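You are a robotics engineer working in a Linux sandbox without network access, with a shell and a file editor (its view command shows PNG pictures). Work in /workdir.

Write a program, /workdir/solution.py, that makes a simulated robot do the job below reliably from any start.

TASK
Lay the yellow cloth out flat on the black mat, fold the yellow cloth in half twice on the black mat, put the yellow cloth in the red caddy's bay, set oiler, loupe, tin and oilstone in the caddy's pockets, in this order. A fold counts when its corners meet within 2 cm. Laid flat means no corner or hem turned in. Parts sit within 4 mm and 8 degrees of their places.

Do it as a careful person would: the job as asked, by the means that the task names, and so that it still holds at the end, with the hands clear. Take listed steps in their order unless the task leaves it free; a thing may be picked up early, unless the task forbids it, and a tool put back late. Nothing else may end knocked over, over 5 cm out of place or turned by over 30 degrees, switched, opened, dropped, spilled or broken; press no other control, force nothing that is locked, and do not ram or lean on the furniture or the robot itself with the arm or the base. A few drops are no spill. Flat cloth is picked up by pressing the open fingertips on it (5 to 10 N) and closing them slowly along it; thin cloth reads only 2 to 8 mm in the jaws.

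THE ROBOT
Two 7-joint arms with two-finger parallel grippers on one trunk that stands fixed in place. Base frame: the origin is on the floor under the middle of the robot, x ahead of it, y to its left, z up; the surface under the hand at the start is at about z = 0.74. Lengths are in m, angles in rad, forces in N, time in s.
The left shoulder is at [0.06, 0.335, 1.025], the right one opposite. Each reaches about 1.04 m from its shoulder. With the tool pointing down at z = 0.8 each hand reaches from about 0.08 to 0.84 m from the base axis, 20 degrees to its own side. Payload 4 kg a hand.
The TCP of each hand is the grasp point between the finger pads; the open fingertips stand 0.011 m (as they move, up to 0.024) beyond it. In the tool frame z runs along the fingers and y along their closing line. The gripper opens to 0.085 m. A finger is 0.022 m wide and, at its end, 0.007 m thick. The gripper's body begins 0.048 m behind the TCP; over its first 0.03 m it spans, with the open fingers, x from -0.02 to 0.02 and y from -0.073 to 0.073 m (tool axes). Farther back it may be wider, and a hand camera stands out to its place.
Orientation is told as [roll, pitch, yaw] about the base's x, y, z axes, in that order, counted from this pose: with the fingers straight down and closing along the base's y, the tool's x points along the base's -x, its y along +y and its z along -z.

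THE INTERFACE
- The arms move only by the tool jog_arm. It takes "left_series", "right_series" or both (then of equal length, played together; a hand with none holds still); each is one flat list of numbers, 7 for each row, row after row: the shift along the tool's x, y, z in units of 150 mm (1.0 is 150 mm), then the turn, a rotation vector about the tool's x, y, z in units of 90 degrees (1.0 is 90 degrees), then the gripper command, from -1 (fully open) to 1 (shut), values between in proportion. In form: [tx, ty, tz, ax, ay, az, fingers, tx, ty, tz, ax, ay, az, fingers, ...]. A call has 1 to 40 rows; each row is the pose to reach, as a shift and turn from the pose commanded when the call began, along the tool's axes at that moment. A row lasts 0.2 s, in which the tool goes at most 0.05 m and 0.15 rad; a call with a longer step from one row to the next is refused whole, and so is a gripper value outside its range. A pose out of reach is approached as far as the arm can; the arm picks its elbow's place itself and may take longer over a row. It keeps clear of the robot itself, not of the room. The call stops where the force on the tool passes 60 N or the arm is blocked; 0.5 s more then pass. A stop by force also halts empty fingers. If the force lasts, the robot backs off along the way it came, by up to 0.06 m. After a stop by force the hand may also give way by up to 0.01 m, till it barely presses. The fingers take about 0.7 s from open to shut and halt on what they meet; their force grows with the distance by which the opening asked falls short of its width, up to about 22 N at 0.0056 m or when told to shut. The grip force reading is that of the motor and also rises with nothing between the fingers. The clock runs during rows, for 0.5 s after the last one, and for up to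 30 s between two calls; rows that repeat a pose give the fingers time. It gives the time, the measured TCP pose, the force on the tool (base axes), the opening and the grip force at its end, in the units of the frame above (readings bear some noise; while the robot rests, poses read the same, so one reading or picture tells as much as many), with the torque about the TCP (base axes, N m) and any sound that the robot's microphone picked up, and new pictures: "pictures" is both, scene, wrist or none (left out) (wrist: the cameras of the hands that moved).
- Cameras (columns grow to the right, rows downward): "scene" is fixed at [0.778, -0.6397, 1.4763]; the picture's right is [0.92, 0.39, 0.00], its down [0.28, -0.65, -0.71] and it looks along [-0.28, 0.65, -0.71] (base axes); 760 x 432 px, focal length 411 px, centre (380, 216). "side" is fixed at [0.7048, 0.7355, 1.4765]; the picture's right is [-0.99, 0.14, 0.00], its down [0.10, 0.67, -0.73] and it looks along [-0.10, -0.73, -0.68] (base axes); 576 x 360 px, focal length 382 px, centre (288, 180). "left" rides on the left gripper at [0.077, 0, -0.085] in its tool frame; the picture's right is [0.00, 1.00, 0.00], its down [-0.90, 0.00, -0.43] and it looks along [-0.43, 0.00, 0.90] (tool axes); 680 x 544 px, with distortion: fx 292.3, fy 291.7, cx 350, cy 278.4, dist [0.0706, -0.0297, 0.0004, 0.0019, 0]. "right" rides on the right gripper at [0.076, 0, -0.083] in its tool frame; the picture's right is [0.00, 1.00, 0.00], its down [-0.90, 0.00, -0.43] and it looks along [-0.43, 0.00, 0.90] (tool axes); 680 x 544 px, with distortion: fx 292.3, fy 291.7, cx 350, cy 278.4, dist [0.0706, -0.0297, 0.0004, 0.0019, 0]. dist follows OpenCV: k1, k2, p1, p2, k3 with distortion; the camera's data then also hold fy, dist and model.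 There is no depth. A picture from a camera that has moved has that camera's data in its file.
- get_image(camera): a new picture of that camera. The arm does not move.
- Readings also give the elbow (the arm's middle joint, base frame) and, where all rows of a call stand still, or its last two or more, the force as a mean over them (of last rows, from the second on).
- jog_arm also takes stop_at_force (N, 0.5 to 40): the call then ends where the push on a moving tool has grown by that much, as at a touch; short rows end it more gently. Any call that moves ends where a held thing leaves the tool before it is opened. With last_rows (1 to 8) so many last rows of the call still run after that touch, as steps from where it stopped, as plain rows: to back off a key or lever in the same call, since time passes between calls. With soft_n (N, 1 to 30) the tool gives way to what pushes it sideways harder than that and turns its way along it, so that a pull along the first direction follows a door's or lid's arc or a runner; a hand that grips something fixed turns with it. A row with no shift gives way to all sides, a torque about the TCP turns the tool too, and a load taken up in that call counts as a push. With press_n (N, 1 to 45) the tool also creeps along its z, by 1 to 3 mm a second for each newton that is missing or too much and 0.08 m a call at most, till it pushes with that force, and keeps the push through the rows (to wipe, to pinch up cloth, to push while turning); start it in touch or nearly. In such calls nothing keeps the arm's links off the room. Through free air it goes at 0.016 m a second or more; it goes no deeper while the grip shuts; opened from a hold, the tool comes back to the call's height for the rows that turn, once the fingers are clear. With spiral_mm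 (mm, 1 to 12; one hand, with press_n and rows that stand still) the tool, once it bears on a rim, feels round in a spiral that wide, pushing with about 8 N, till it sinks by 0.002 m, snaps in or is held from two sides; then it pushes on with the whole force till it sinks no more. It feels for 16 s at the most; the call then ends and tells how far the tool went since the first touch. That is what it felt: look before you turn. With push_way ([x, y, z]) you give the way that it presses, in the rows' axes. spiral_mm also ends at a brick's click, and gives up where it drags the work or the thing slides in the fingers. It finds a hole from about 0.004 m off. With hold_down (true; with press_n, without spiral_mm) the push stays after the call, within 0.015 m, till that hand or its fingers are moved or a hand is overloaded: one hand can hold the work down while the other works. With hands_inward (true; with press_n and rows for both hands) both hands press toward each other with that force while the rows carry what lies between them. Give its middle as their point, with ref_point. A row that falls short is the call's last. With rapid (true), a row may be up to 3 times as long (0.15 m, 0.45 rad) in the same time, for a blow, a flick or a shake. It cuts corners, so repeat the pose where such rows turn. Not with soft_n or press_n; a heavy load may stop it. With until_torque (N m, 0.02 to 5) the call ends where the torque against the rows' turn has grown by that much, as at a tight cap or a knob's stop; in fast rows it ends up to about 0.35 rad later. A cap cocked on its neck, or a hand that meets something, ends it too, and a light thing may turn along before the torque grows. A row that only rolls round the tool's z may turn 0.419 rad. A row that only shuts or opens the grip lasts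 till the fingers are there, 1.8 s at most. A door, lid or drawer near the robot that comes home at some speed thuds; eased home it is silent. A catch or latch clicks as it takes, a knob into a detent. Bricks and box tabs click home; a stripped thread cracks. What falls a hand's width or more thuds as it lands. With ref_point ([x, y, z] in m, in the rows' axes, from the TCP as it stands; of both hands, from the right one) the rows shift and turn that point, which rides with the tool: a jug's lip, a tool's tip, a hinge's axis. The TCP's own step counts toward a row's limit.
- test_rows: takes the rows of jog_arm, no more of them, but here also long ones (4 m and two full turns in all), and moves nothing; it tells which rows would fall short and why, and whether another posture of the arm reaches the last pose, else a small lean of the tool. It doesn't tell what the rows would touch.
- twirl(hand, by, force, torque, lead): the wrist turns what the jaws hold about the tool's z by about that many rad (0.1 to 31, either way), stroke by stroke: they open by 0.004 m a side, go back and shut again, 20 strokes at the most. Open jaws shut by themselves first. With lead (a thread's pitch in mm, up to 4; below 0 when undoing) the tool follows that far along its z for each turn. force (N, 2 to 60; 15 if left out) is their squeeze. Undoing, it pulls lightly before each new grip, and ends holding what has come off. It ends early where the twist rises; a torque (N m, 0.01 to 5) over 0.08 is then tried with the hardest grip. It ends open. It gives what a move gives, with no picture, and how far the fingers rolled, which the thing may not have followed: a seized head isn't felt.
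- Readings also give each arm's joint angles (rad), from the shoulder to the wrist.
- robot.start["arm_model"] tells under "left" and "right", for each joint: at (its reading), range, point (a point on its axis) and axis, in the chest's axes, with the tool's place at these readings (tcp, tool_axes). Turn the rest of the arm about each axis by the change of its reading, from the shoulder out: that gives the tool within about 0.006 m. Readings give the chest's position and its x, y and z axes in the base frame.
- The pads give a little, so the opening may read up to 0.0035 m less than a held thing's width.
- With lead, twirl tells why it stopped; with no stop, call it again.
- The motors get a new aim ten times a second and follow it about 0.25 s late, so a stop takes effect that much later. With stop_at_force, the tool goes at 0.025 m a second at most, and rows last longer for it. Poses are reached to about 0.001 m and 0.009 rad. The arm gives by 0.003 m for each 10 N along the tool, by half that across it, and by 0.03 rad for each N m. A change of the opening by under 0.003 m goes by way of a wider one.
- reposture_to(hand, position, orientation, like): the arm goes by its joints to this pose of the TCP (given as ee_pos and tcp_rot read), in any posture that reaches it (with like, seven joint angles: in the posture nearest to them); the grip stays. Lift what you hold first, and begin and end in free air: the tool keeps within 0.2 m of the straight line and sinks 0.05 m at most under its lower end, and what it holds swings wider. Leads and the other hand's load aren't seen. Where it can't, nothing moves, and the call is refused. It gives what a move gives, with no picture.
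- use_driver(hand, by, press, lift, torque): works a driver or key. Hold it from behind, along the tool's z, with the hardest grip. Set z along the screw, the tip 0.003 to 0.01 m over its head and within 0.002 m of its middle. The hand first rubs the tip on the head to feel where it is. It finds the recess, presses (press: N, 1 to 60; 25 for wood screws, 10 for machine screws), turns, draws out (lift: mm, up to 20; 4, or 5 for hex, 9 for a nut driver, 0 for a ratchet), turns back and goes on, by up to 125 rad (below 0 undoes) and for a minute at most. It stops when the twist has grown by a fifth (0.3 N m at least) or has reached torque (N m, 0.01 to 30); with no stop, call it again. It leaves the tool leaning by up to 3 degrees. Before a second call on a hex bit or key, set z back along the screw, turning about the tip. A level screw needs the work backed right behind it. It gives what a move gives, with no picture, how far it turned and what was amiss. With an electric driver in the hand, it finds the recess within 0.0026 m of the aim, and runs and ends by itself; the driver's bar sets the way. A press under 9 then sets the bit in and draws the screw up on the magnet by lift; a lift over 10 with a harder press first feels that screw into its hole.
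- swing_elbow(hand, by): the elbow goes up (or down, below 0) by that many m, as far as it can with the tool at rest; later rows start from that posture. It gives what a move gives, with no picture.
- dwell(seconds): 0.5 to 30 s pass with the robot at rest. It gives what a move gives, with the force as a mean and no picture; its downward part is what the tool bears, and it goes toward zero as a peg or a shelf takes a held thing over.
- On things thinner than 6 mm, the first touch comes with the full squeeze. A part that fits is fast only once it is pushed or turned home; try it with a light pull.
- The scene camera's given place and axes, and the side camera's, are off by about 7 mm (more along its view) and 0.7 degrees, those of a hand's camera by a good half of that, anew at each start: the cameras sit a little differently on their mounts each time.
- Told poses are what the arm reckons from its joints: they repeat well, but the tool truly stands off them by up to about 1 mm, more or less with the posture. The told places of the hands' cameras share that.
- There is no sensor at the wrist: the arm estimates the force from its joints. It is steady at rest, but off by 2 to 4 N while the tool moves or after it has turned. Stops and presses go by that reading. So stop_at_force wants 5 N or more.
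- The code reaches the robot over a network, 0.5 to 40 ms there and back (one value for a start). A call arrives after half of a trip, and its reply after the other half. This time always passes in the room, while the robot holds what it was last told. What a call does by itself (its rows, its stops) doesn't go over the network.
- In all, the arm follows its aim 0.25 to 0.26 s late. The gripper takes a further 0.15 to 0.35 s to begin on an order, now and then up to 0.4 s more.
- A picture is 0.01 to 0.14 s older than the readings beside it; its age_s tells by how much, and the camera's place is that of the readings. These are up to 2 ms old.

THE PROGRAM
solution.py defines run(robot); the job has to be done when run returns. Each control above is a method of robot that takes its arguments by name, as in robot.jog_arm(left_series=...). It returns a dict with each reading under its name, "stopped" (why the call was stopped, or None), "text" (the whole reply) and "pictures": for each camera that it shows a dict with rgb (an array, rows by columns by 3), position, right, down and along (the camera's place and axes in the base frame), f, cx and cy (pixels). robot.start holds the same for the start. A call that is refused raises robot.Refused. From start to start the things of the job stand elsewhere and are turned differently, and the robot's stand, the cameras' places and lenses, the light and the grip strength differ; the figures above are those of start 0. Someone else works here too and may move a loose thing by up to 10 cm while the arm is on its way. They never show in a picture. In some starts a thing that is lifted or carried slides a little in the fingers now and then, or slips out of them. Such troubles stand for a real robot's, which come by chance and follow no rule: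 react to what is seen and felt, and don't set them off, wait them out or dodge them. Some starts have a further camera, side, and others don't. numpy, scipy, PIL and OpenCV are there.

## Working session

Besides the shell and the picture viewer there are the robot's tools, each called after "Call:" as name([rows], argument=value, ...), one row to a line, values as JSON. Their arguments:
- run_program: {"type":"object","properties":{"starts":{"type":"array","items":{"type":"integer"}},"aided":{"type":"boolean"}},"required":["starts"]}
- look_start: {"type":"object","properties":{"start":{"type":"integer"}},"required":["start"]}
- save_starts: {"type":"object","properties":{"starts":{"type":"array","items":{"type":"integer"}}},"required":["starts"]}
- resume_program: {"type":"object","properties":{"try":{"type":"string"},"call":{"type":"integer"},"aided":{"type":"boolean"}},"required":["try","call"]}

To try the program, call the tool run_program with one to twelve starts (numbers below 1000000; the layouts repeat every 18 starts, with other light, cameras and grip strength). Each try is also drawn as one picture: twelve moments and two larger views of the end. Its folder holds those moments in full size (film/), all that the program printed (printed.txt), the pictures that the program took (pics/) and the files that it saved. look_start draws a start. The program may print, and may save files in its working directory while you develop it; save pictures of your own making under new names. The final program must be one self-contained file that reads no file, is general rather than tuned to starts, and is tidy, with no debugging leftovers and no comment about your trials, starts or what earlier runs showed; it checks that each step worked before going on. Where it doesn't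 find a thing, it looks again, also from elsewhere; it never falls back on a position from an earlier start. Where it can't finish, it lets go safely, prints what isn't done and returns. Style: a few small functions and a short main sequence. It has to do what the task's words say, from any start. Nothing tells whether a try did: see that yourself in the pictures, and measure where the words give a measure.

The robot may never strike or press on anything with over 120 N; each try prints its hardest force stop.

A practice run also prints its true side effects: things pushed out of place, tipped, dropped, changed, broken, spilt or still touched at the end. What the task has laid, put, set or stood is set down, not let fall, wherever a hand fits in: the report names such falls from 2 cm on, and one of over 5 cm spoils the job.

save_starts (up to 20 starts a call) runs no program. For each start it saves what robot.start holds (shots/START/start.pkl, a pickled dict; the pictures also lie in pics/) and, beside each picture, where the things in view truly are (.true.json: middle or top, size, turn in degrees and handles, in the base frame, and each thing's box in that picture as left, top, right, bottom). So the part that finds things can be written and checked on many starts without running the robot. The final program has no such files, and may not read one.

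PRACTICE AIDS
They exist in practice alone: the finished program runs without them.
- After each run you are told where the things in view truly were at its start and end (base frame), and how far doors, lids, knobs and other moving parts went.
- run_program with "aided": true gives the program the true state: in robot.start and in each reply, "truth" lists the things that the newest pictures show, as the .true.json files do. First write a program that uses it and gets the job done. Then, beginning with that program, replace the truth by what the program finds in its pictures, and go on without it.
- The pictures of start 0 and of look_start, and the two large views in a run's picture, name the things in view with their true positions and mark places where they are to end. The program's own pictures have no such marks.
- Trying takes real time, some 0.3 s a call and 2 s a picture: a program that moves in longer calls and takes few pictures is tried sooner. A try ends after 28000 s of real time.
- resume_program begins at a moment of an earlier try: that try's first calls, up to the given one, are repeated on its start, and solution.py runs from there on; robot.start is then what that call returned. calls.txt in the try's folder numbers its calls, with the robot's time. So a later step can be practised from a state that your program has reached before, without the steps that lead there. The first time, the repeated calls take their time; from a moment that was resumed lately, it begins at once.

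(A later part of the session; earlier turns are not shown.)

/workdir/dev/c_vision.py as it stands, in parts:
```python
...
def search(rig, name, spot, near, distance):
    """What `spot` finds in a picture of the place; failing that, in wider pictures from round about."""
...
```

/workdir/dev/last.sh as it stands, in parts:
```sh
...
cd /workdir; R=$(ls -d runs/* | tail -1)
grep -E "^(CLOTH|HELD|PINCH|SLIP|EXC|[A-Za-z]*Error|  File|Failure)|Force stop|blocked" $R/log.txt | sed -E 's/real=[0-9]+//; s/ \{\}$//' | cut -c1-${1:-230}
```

View /tmp/m.png

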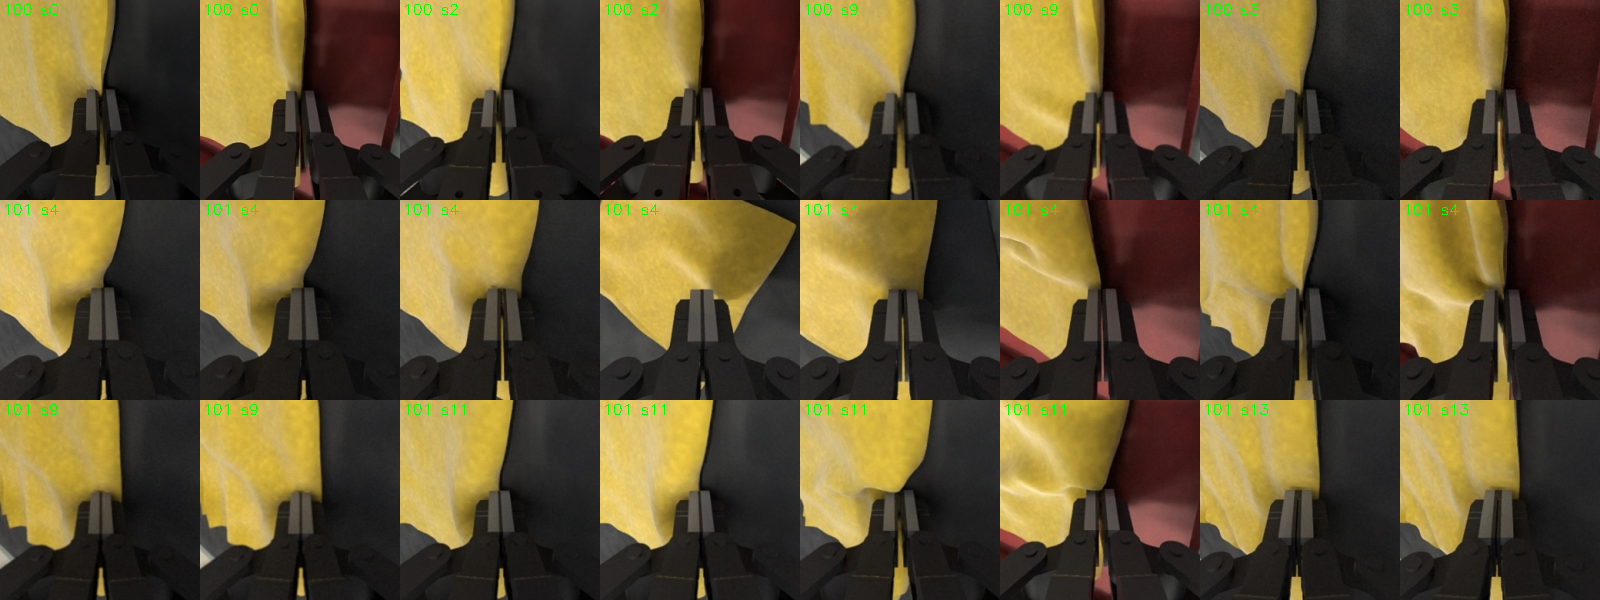

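```bash
cd /workdir; cat > /tmp/a.py <<'E'
import glob,re,numpy as np
out=[]
for d in sorted(glob.glob('/workdir/runs/10[01]_start*')+glob.glob('/workdir/runs/064_start*')):
    C=[l for l in open(d+'/log.txt') if l.startswith('CLOTH')]
    for a,b in zip(C,C[1:]):
        if a.split()[1]=='iron':
            way=int(a.split()[2]); A,B=[np.array(eval(re.search(r'\[\[.*?\]\]',l)[0]))*1000-[0,0,743] for l in (a,b)]
            for i in np.argsort(-way*A[:,0])[:2]:
                o=A[i,:2]-A[:,:2].mean(0); out.append((round(A[i,2]),round(B[i,2]),round((B[i]-A[i])[:2]@o/np.linalg.norm(o))))
print(sorted(out))
E
python3 /tmp/a.py; grep -A7 -m1 "^CLOTH iron" runs/101_start16/log.txt | cut -c1-220
```

```text
[(1, 1, -2), (1, 1, -2), (1, 1, -1), (1, 1, -1), (1, 1, -1), (1, 1, -1), (1, 1, -1), (1, 1, 0), (1, 1, 0), (1, 1, 0), (1, 1, 0), (1, 1, 0), (1, 1, 0), (1, 1, 0), (1, 1, 0), (1, 1, 0), (1, 1, 0), (1, 1, 0), (1, 1, 0), (1, 1, 0), (1, 1, 0), (1, 1, 0), (1, 1, 0), (1, 1, 0), (1, 1, 0), (1, 1, 0), (1, 1, 0), (1, 1, 1), (1, 1, 1), (1, 1, 1), (1, 1, 1), (1, 1, 1), (1, 1, 2), (1, 1, 2), (1, 1, 2), (1, 1, 2), (1, 1, 4), (1, 1, 6), (1, 2, 1), (2, 1, -1), (2, 1, 0), (2, 1, 0), (2, 1, 0), (2, 2, 0), (2, 2, 0), (2, 2, 0), (2, 2, 1), (3, 3, 0), (3, 3, 1), (4, 2, 1), (4, 3, -1), (4, 3, 0), (4, 3, 1), (4, 4, -1), (5, 4, 0), (5, 5, -1), (5, 5, 1), (6, 5, 1), (6, 6, 0), (6, 6, 1), (7, 5, 1), (7, 9, 1), (8, 4, 3), (8, 7, 0), (8, 7, 0), (9, 7, 2), (9, 10, 0), (10, 6, 4), (10, 8, 1), (10, 11, 1), (10, 19, 27), (11, 10, -10), (11, 10, 0), (11, 10, 0), (11, 11, 6), (11, 15, 11), (12, 7, 9), (12, 7, 15), (12, 10, 1), (12, 16, 10), (12, 17, 22), (13, 12, 10), (16, 11, 5), (16, 15, 1), (18, 13, 11), (18, 18, 0), (18, 18, 0), (18, 22, 31), (19, 17, 6), (20, 18, 6), (21, 14, 14), (22, 17, 11)]
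CLOTH iron 1 [[0.806, 0.021, 0.744], [0.535, 0.037, 0.755], [0.539, 0.312, 0.759], [0.796, 0.304, 0.756]] 1.0 0.759 hems [0.271, 0.275, 0.257, 0.283] spread 0.395 #93
  #94 t=215.5 real=469  | r [0.783, 0.061, 0.89, 0.503, 0.364, 0.204] gap=0.0 F=[-0.5, -1.3, 1.3] | l [0.792, 0.261, 0.889, -0.101, 0.136, -0.012] gap=0.0 F=[-1.8, -1.5, 1.1]
  #95 t=216.8 real=471  | l [0.793, 0.261, 0.824, -0.1, 0.103, -0.008] gap=0.0 F=[-1.9, -1.1, -0.4] | r [0.784, 0.058, 0.826, 0.498, 0.332, 0.183] gap=0.0 F=[1.0, -2.8, 1.5]
  #96 t=220.0 real=475 {'stop_at_force': 10} | l [0.793, 0.261, 0.775, -0.102, 0.083, -0.012] gap=0.0 F=[2.0, 0.2, 1.2] | r [0.784, 0.059, 0.776, 0.498, 0.332, 0.183] gap=0.0 F=[1.4, 1.4, -2.4]
  #97 t=224.9 real=487  | l [0.795, 0.309, 0.769, -0.032, 0.07, -0.004] gap=0.0 F=[1.5, 0.5, 3.5] | r [0.785, 0.022, 0.77, 0.46, 0.295, 0.139] gap=0.0 F=[-0.1, 1.5, -1.5]
  #98 t=225.6 real=489  | l [0.795, 0.309, 0.769, -0.032, 0.07, -0.004] gap=0.0 F=[1.5, 0.1, 3.6] | r [0.785, 0.022, 0.77, 0.46, 0.295, 0.139] gap=0.0 F=[-0.1, 1.3, -1.6]
  #99 t=227.0 real=492  | l [0.794, 0.309, 0.887, -0.031, 0.15, -0.007] gap=0.0 F=[0.3, 1.6, 1.1] | r [0.786, 0.022, 0.89, 0.46, 0.324, 0.159] gap=0.0 F=[-1.7, 1.2, -2.7]
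  #100 t=230.1 real=496  | l [0.624, 0.182, 1.115, -0.267, 0.063, -0.017] gap=0.0 F=[2.0, -0.2, 0.1] | r [0.45, -0.189, 0.999, 0.351, 0.006, -0.002] gap=0.0851 F=[-1.7, 2.0, -4.6]
```

```bash
cd /workdir; grep -E "^  #(10[5-9]|11[0-9]|12[0-9]) |^UNW" runs/101_start14/log.txt | sed -E 's/ F=\[[^]]*\]//g; s/real=[0-9]+//' | cut -c1-290; echo; grep -E "^  #(9[4-9]|100) " runs/101_start12/log.txt | sed -E 's/ F=\[[^]]*\]//g; s/real=[0-9]+//' | cut -c1-390
```

```text
  #105 t=263.3   | l [0.821, 0.045, 0.779, -0.003, 0.24, -0.228] gap=0.0152
  #106 t=264.7   | l [0.823, 0.045, 0.9, -0.001, 0.327, -0.262] gap=0.0152
  #107 t=267.4   | l [0.663, 0.142, 1.056, 1.239, 0.065, -0.015] gap=0.0851
  #109 t=271.2   | l [0.513, 0.235, 0.91, 2.305, 0.462, -0.515] gap=0.0597
  #110 t=292.1   | r [0.614, 0.118, 0.841, 2.318, -0.289, 0.618] gap=0.002 | l [0.54, 0.203, 0.774, 2.315, 0.468, -0.509] gap=0.0026
  #111 t=298.3   | r [0.801, 0.062, 0.78, -0.042, 0.205, 0.685] gap=0.002 | l [0.808, 0.181, 0.781, 1.531, 0.146, -0.166] gap=0.0026
  #113 t=299.7   | l [0.809, 0.182, 0.78, 1.531, 0.146, -0.166] gap=0.0297 | r [0.802, 0.061, 0.78, -0.045, 0.199, 0.681] gap=0.03
  #114 t=301.0   | l [0.808, 0.18, 0.901, 1.531, 0.203, -0.178] gap=0.0297 | r [0.801, 0.063, 0.899, -0.041, 0.22, 0.693] gap=0.03
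  #115 t=305.0   | r [0.673, -0.265, 1.076, 0.114, 0.03, 0.012] gap=0.0851 | l [0.45, 0.1, 0.999, -0.543, 0.006, 0.004] gap=0.0851
  #117 t=307.2   | l [0.674, 0.152, 1.106, -0.288, 0.169, -0.055] gap=0.0851 | r [0.45, -0.234, 0.998, 0.254, 0.004, -0.006] gap=0.0851
  #119 t=308.6   | l [0.68, 0.158, 1.109, -0.279, 0.173, -0.053] gap=0.0851 | r [0.451, -0.226, 1.0, 0.277, -0.002, 0.001] gap=0.0851
  #121 t=312.1   | r [0.76, 0.012, 0.91, 0.249, 0.458, 0.12] gap=0.0469 MISS 0.090 q=[0.34, 0.979, -0.422, 0.902, 0.6, 0.897, -0.541] | l [0.691, 0.189, 0.944, -0.652, 0.045, -0.01] gap=0.0465 MISS 0.059 q=[-0.115, 1.318, -1.833, 0.822, -1.56, -1.892, 3.058]
UNWIND right [0.34, 0.979, -0.422, 0.902, 0.6, 0.897, -0.541]
  #123 t=318.6   | r [0.829, 0.066, 0.889, 0.244, 0.559, 0.15] gap=0.038
UNWIND left [-0.115, 1.318, -1.829, 0.822, -1.562, -1.892, 3.058]
  #125 t=331.7   | l [0.694, 0.201, 0.885, -0.793, -0.001, 0.001] gap=0.0383
  #126 t=333.6   | l [0.694, 0.199, 0.822, -0.793, -0.001, 0.001] gap=0.0383 | r [0.826, 0.068, 0.824, 0.238, 0.525, 0.129] gap=0.038
  #127 t=336.1  {'stop_at_force': 10} | l [0.694, 0.2, 0.771, -0.793, -0.002, 0.002] gap=0.0383 | r [0.828, 0.067, 0.774, 0.247, 0.522, 0.134] gap=0.038
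  #128 t=346.8  {'press_n': 9, 'push_way': [-0.2648034851193274, 0.0008907305991974007, 0.9643019863443494]} | l [0.693, 0.2, 0.766, -0.789, 0.006, -0.002] gap=0.0026 | r [0.832, 0.072, 0.771, 0.243, 0.534, 0.143] gap=0.0023
  #129 t=347.9   | l [0.692, 0.203, 0.782, -0.789, 0.004, 0.001] gap=0.0026 | r [0.831, 0.068, 0.781, 0.241, 0.522, 0.131] gap=0.002 MISS 0.013 q=[0.532, 1.335, 0.038, 0.48, 0.148, 0.815, -0.365]

  #95 t=210.0   | r [0.744, -0.446, 0.886, -0.62, -0.003, 0.005] gap=0.0379 | l [0.706, -0.169, 0.888, -0.033, 0.493, -0.035] gap=0.0379
  #96 t=211.9   | l [0.708, -0.169, 0.823, -0.026, 0.473, -0.025] gap=0.0379 | r [0.744, -0.449, 0.82, -0.629, 0.002, 0.002] gap=0.0379
  #97 t=215.1  {'stop_at_force': 10} | l [0.708, -0.168, 0.775, -0.028, 0.466, -0.013] gap=0.0379 | r [0.744, -0.448, 0.774, -0.627, -0.003, -0.004] gap=0.0379
  #98 t=221.2  {'press_n': 9, 'push_way': [-0.23089817336175794, -0.002569427823929591, 0.9729745277132702]} | l [0.711, -0.177, 0.77, -0.03, 0.465, -0.029] gap=0.0031 | r [0.743, -0.446, 0.768, -0.624, 0.014, 0.004] gap=0.0012
  #99 t=222.5   | l [0.711, -0.172, 0.78, -0.024, 0.456, -0.014] gap=0.0019 MISS 0.014 q=[0.939, 1.386, 0.935, 0.482, -0.668, 1.075, -0.607] | r [0.742, -0.444, 0.781, -0.62, -0.0, 0.003] gap=0.0012
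  #100 t=227.2   | l [0.457, -0.189, 1.085, -0.115, 0.093, -0.126] gap=0.0017 | r [0.453, -0.468, 1.082, -0.714, -0.002, 0.005] gap=0.0007
```

```bash
cd /workdir; sed -n '/^DONE tin/,/^Failure/p' runs/101_start15/log.txt | sed -E 's/real=[0-9]+//; s/\| l .*//; s/the commanded pose.*//' | cut -c1-210 | head -60
```

```text
DONE tin
  #234 t=479.4   | r [0.403, -0.042, 1.017, 0.709, -0.003, 0.005] gap=0.0851 F=[0.9, -1.1, 1.5] 
  #236 t=483.8   | r [0.458, -0.084, 0.91, 2.093, 0.006, -0.005] gap=0.0396 F=[1.1, -0.1, 1.6] 
  #237 t=485.1   | r [0.458, -0.085, 0.848, 2.093, -0.002, -0.001] gap=0.0396 F=[0.6, -0.5, 1.4]
PART oilstone #238 [0.4191, -0.0192, 0.5316] err [0.1, -0.2] [0.74, 0.765] 0 over 0.0 share 1.0
  #239 t=486.9   | r [0.419, -0.019, 0.818, 2.109, -0.001, 0.003] gap=0.0396 F=[1.5, 1.0, 2.4]
  #240 t=489.0  {'stop_at_force': 7} | r [0.419, -0.019, 0.779, 2.102, -0.002, 0.003] gap=0.0396 F=[-1.4, -0.4, -0.3]
  #241 t=490.2   | r [0.419, -0.019, 0.779, 2.102, -0.003, -0.004] gap=0.0252 F=[-1.8, 0.0, 0.7]
  #242 t=494.2   | r [0.506, -0.16, 0.81, 1.847, -0.001, 0.002] gap=0.0 F=[-1.5, -1.4, -1.2] MISS 0.180 q=[-0.272, 1.07, -1.197, 1.693, 1.077, 1.185, 0.62] stopped in row 17 (right hand): the held thing left th
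  #243 t=495.5   | r [0.505, -0.159, 0.81, 1.847, -0.001, 0.004] gap=0.03 F=[-1.8, -0.4, -0.8]
  #244 t=497.4   | r [0.505, -0.16, 0.94, 1.847, -0.001, 0.004] gap=0.03 F=[-1.8, -1.2, -2.4]
  #245 t=501.4   | r [0.635, -0.167, 1.078, 0.285, 0.001, -0.002] gap=0.0851 F=[-0.9, -0.9, -1.2] 
CADDY [ 0.7006 -0.1595  6.278 ] [np.float64(0.47), np.float64(0.31), np.float64(0.28), np.float64(0.64)]
  #247 t=504.1   | r [0.527, -0.25, 0.9, 0.184, -0.001, -0.003] gap=0.0851 F=[-1.0, -0.3, -1.3] 
  #249 t=506.6   | r [0.395, -0.041, 1.018, 0.714, 0.004, 0.0] gap=0.0851 F=[-0.7, -0.9, -1.1] 
  #251 t=510.7   | r [0.504, -0.182, 0.908, 1.92, 0.001, 0.004] gap=0.0392 F=[-1.6, -0.6, -1.1] 
  #252 t=512.5   | r [0.503, -0.183, 0.849, 1.925, -0.004, 0.001] gap=0.0392 F=[-1.0, -1.1, -1.3]
PART oilstone #253 [0.477, -0.1114, 0.362] err [-1.0, -0.4] [0.74, 0.765] 0 over -0.0 share 1.0
  #254 t=514.4   | r [0.477, -0.111, 0.818, 1.932, 0.002, -0.005] gap=0.0392 F=[-1.8, -0.1, -1.6]
  #255 t=516.4  {'stop_at_force': 7} | r [0.477, -0.112, 0.779, 1.934, -0.004, 0.004] gap=0.0392 F=[0.0, 0.0, -0.6]
  #256 t=517.6   | r [0.477, -0.111, 0.778, 1.934, 0.005, -0.0] gap=0.0248 F=[-0.3, 0.1, -0.2]
  #257 t=519.6   | r [0.504, -0.157, 0.811, 1.847, 0.001, -0.005] gap=0.0 F=[-0.2, -1.5, 0.6] MISS 0.183 q=[-0.276, 1.105, -1.255, 1.695, 1.124, 1.237, 0.581] stopped in row 7 (right hand): the held thing left 
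  #258 t=520.8   | r [0.503, -0.156, 0.811, 1.849, 0.003, -0.002] gap=0.03 F=[-0.9, 0.0, 0.4]
  #259 t=522.6   | r [0.504, -0.156, 0.942, 1.849, 0.002, -0.001] gap=0.03 F=[0.2, -1.6, -0.4]
  #260 t=525.8   | r [0.636, -0.168, 1.078, 0.282, -0.006, 0.002] gap=0.0851 F=[1.6, 0.3, -0.2] 
CADDY [ 0.7008 -0.1593  6.2778] [np.float64(0.4), np.float64(0.39), np.float64(0.35), np.float64(0.64)]
  #262 t=527.7   | r [0.525, -0.251, 0.9, 0.178, 0.006, -0.004] gap=0.0851 F=[1.5, -1.5, 0.5] 
  #264 t=529.9   | r [0.45, -0.127, 1.018, 0.493, -0.005, 0.001] gap=0.0851 F=[0.9, -1.1, 0.5] 
  #266 t=534.2   | r [0.506, -0.18, 0.909, 1.918, 0.003, -0.001] gap=0.0389 F=[1.7, 0.2, 0.6] 
  #267 t=535.5   | r [0.505, -0.181, 0.849, 1.927, 0.003, -0.001] gap=0.0389 F=[0.6, -1.5, -0.1]
PART oilstone #268 [0.4799, -0.1108, 0.3596] err [-0.1, 0.2] [0.74, 0.765] 0 over -0.1 share 1.0
  #269 t=537.4   | r [0.48, -0.11, 0.818, 1.927, 0.001, -0.002] gap=0.0389 F=[0.9, 0.5, 0.1]
  #270 t=539.5  {'stop_at_force': 7} | r [0.48, -0.111, 0.779, 1.928, -0.008, 0.0] gap=0.0389 F=[-0.3, -2.2, 1.7]
  #271 t=540.7   | r [0.48, -0.111, 0.779, 1.936, 0.001, -0.002] gap=0.0252 F=[-0.4, -1.5, 1.5]
  #272 t=544.8   | r [0.6, -0.312, 0.81, 1.566, 0.002, 0.005] gap=0.0252 F=[-0.1, -0.7, 0.3]
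POCKET oilstone [-1.7  0.1 10.5] -0.9 1.0
  #274 t=546.2   | r [0.598, -0.237, 0.81, 1.566, -0.0, 0.0] gap=0.0252 F=[0.1, -1.3, -0.2]
  #275 t=548.3  {'stop_at_force': 6} | r [0.599, -0.235, 0.796, 1.566, -0.0, 0.0] gap=0.0248 F=[-1.2, 0.0, -0.1] stopped in row 8 (right hand): the force on the tool changed by as much as was asked; 
  #276 t=555.2  {'press_n': 8, 'spiral_mm': 5, 'push_way': [-0.0, -0.0, 1.0]} | r [0.6, -0.238, 0.789, 1.578, -0.001, 0.077] gap=0.0248 F=[-0.5, 0.3, -1.0] the right tool went since the first touch: [0.0011, -0
  #277 t=556.4   | r [0.6, -0.238, 0.789, 1.578, -0.001, 0.077] gap=0.0303 F=[-0.4, 0.2, -0.9]
  #278 t=558.2   | r [0.599, -0.24, 0.92, 1.578, -0.001, 0.077] gap=0.0303 F=[-0.5, 0.1, -1.5]
  #279 t=561.0   | r [0.634, -0.167, 1.077, 0.283, -0.001, -0.004] gap=0.0847 F=[0.2, 0.5, -1.1] 
CADDY [ 0.7025 -0.1559  6.3164] [np.float64(0.41), np.float64(0.34), np.float64(0.3), np.float64(0.52)]
  #281 t=562.9   | r [0.531, -0.25, 0.9, 0.185, 0.005, -0.001] gap=0.0847 F=[-0.9, 0.3, -1.5] 
PART oilstone #282 [0.5988, -0.2364, 0.0078] err [-1.2, -0.4] [0.744, 0.783] 12 over 1.0 share 1.0
  #283 t=565.1   | r [0.452, -0.126, 1.018, 0.487, -0.001, 0.003] gap=0.0847 F=[0.1, 0.4, -1.4] 
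  #285 t=568.8   | r [0.603, -0.311, 0.909, 1.574, 0.003, -0.004] gap=0.0396 F=[-1.0, 0.8, -2.6] 
  #286 t=570.1   | r [0.602, -0.312, 0.849, 1.575, -0.005, 0.004] gap=0.0392 F=[-1.6, -1.1, 0.1]
PART oilstone #287 [0.6001, -0.2367, 0.0052] err [0.1, -0.7] [0.744, 0.783] 12 over 1.6 share 1.0
  #288 t=573.2   | r [0.569, -0.243, 1.018, 0.179, 0.003, 0.001] gap=0.0847 F=[-0.2, -0.9, -1.1] 
  #290 t=576.8   | r [0.6, -0.314, 0.908, 1.569, -0.005, 0.002] gap=0.0392 F=[-1.3, 0.3, -0.7] 
  #291 t=577.9   | r [0.6, -0.313, 0.849, 1.568, 0.007, -0.002] gap=0.0392 F=[-1.4, -0.8, -0.1]
PART oilstone #292 [0.6002, -0.2366, 0.0028] err [0.2, -0.6] [0.744, 0.783] 12 over 1.6 share 1.0
  #293 t=581.1   | r [0.567, -0.242, 1.019, 0.185, -0.0, 0.002] gap=0.0851 F=[0.2, 0.8, -1.2] 
  #295 t=584.6   | r [0.6, -0.314, 0.908, 1.575, -0.007, -0.0] gap=0.0392 F=[-0.7, 0.8, -1.1] 
  #296 t=585.7   | r [0.6, -0.313, 0.848, 1.564, 0.002, -0.003] gap=0.0392 F=[0.0, -0.6, -0.7]
PART oilstone #297 [0.6, -0.2365, 0.0039] err [-0.0, -0.5] [0.744, 0.783] 12 over 1.6 share 1.0
Failure the oilstone does not sit in its pocket Traceback (most recent call last):
```

```bash
cd /workdir; grep -E "^  #(26[5-9]|27[0-9]|29[5-9]|30[0-9]) |^UNW|^SEEN l|^PINCH" runs/101_start4/log.txt | sed -E "s/ F=\[[^]]*\]//g; s/real=[0-9]+//; s/'push_way': [^}]*//; s/the commanded pose.*//" | cut -c1-270
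```

```text
SEEN loupe #23 [0.4975, -0.0351, 0.0] err [0.5, -1.1] [0.74, 0.78] 0 over 0 share 0.88
  #265 t=611.3   | r [0.694, -0.188, 1.108, 0.23, 0.178, 0.04] gap=0.0848 | l [0.45, 0.19, 1.0, -0.358, -0.002, 0.002] gap=0.0852
  #267 t=617.1   | r [0.498, -0.403, 1.021, -0.202, 0.039, 0.014] gap=0.0848 MISS 0.076 q=[-0.853, 0.525, -1.068, 1.527, 0.463, 1.325, -0.456] | l [0.67, -0.014, 0.923, -0.968, 0.157, -0.348] gap=0.0476 MISS 0.127 q=[0.009, 1.438, -1.939, 1.025, -1.532, -1.574, 3.06]
UNWIND right [-0.853, 0.525, -1.068, 1.527, 0.463, 1.325, -0.456]
  #269 t=621.8   | r [0.451, -0.459, 1.0, -0.304, 0.003, 0.001] gap=0.0848
UNWIND left [0.009, 1.438, -1.939, 1.025, -1.532, -1.574, 3.06]
  #271 t=637.4   | l [0.761, -0.097, 0.889, -1.22, 0.214, -0.483] gap=0.0384
  #272 t=639.2   | l [0.759, -0.098, 0.822, -1.222, 0.185, -0.458] gap=0.0384
  #273 t=641.6  {'stop_at_force': 10} | l [0.758, -0.098, 0.775, -1.223, 0.158, -0.456] gap=0.0384
  #274 t=651.9  {'press_n': 9, } | l [0.76, -0.101, 0.773, -1.226, 0.176, -0.46] gap=0.0
PINCH FAILED
  #275 t=653.8   | l [0.76, -0.101, 0.773, -1.226, 0.174, -0.46] gap=0.038
  #276 t=655.1   | l [0.76, -0.099, 0.88, -1.22, 0.197, -0.464] gap=0.038 MISS 0.013 q=[0.36, 1.216, -0.349, 0.454, -0.007, 1.108, 0.801]
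  #277 t=658.6   | r [0.696, -0.189, 1.108, 0.223, 0.172, 0.039] gap=0.0848 | l [0.45, 0.192, 0.998, -0.356, 0.007, -0.002] gap=0.0852
  #279 t=663.5   | r [0.45, -0.466, 1.0, -0.313, 0.004, 0.002] gap=0.0848 | l [0.767, -0.104, 0.887, -1.21, 0.223, -0.522] gap=0.046
  #295 t=707.6   | r [0.701, 0.184, 0.89, 0.327, 0.413, 0.153] gap=0.038 | l [0.81, 0.347, 0.89, -1.085, 0.198, -0.24] gap=0.038
  #296 t=709.4   | l [0.809, 0.347, 0.823, -1.086, 0.148, -0.252] gap=0.038 | r [0.698, 0.186, 0.824, 0.327, 0.393, 0.145] gap=0.038
  #297 t=711.9  {'stop_at_force': 10} | l [0.808, 0.347, 0.775, -1.084, 0.13, -0.249] gap=0.038 | r [0.7, 0.184, 0.775, 0.328, 0.374, 0.13] gap=0.038
  #298 t=718.2  {'press_n': 9, } | l [0.808, 0.346, 0.769, -1.082, 0.136, -0.248] gap=0.0016 | r [0.701, 0.187, 0.769, 0.326, 0.394, 0.131] gap=0.0008
  #299 t=719.3   | l [0.808, 0.348, 0.781, -1.082, 0.132, -0.244] gap=0.0016 | r [0.7, 0.184, 0.78, 0.325, 0.381, 0.128] gap=0.0008 MISS 0.012 q=[0.728, 1.29, -0.03, 0.527, 0.223, 0.963, -0.499]
  #300 t=723.9   | l [0.601, 0.444, 1.083, -1.269, 0.001, -0.002] gap=0.0016 | r [0.464, 0.304, 1.085, 0.139, 0.235, 0.367] gap=0.0004
  #301 t=727.5   | l [0.802, 0.24, 0.772, -1.28, 0.117, -0.013] gap=0.0016 | r [0.672, 0.105, 0.771, 0.132, 0.111, 0.086] gap=0.0
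  #302 t=728.8   | l [0.802, 0.24, 0.772, -1.28, 0.117, -0.013] gap=0.0376 | r [0.672, 0.105, 0.772, 0.132, 0.112, 0.086] gap=0.038
  #303 t=730.1   | l [0.801, 0.24, 0.892, -1.281, 0.177, -0.021] gap=0.0376 | r [0.672, 0.105, 0.892, 0.131, 0.159, 0.12] gap=0.038
  #304 t=732.5   | l [0.665, 0.206, 1.114, -0.207, 0.093, -0.016] gap=0.0848 | r [0.448, -0.165, 1.0, 0.409, 0.004, 0.004] gap=0.0852
  #306 t=734.8   | r [0.438, -0.122, 1.117, 0.51, -0.001, -0.003] gap=0.0852 | l [0.45, 0.248, 1.0, -0.219, 0.004, -0.006] gap=0.0848
  #308 t=736.5   | r [0.283, -0.148, 1.119, 0.7, -0.0, -0.003] gap=0.0852 | l [0.45, 0.226, 1.001, -0.273, -0.003, 0.006] gap=0.0848
```

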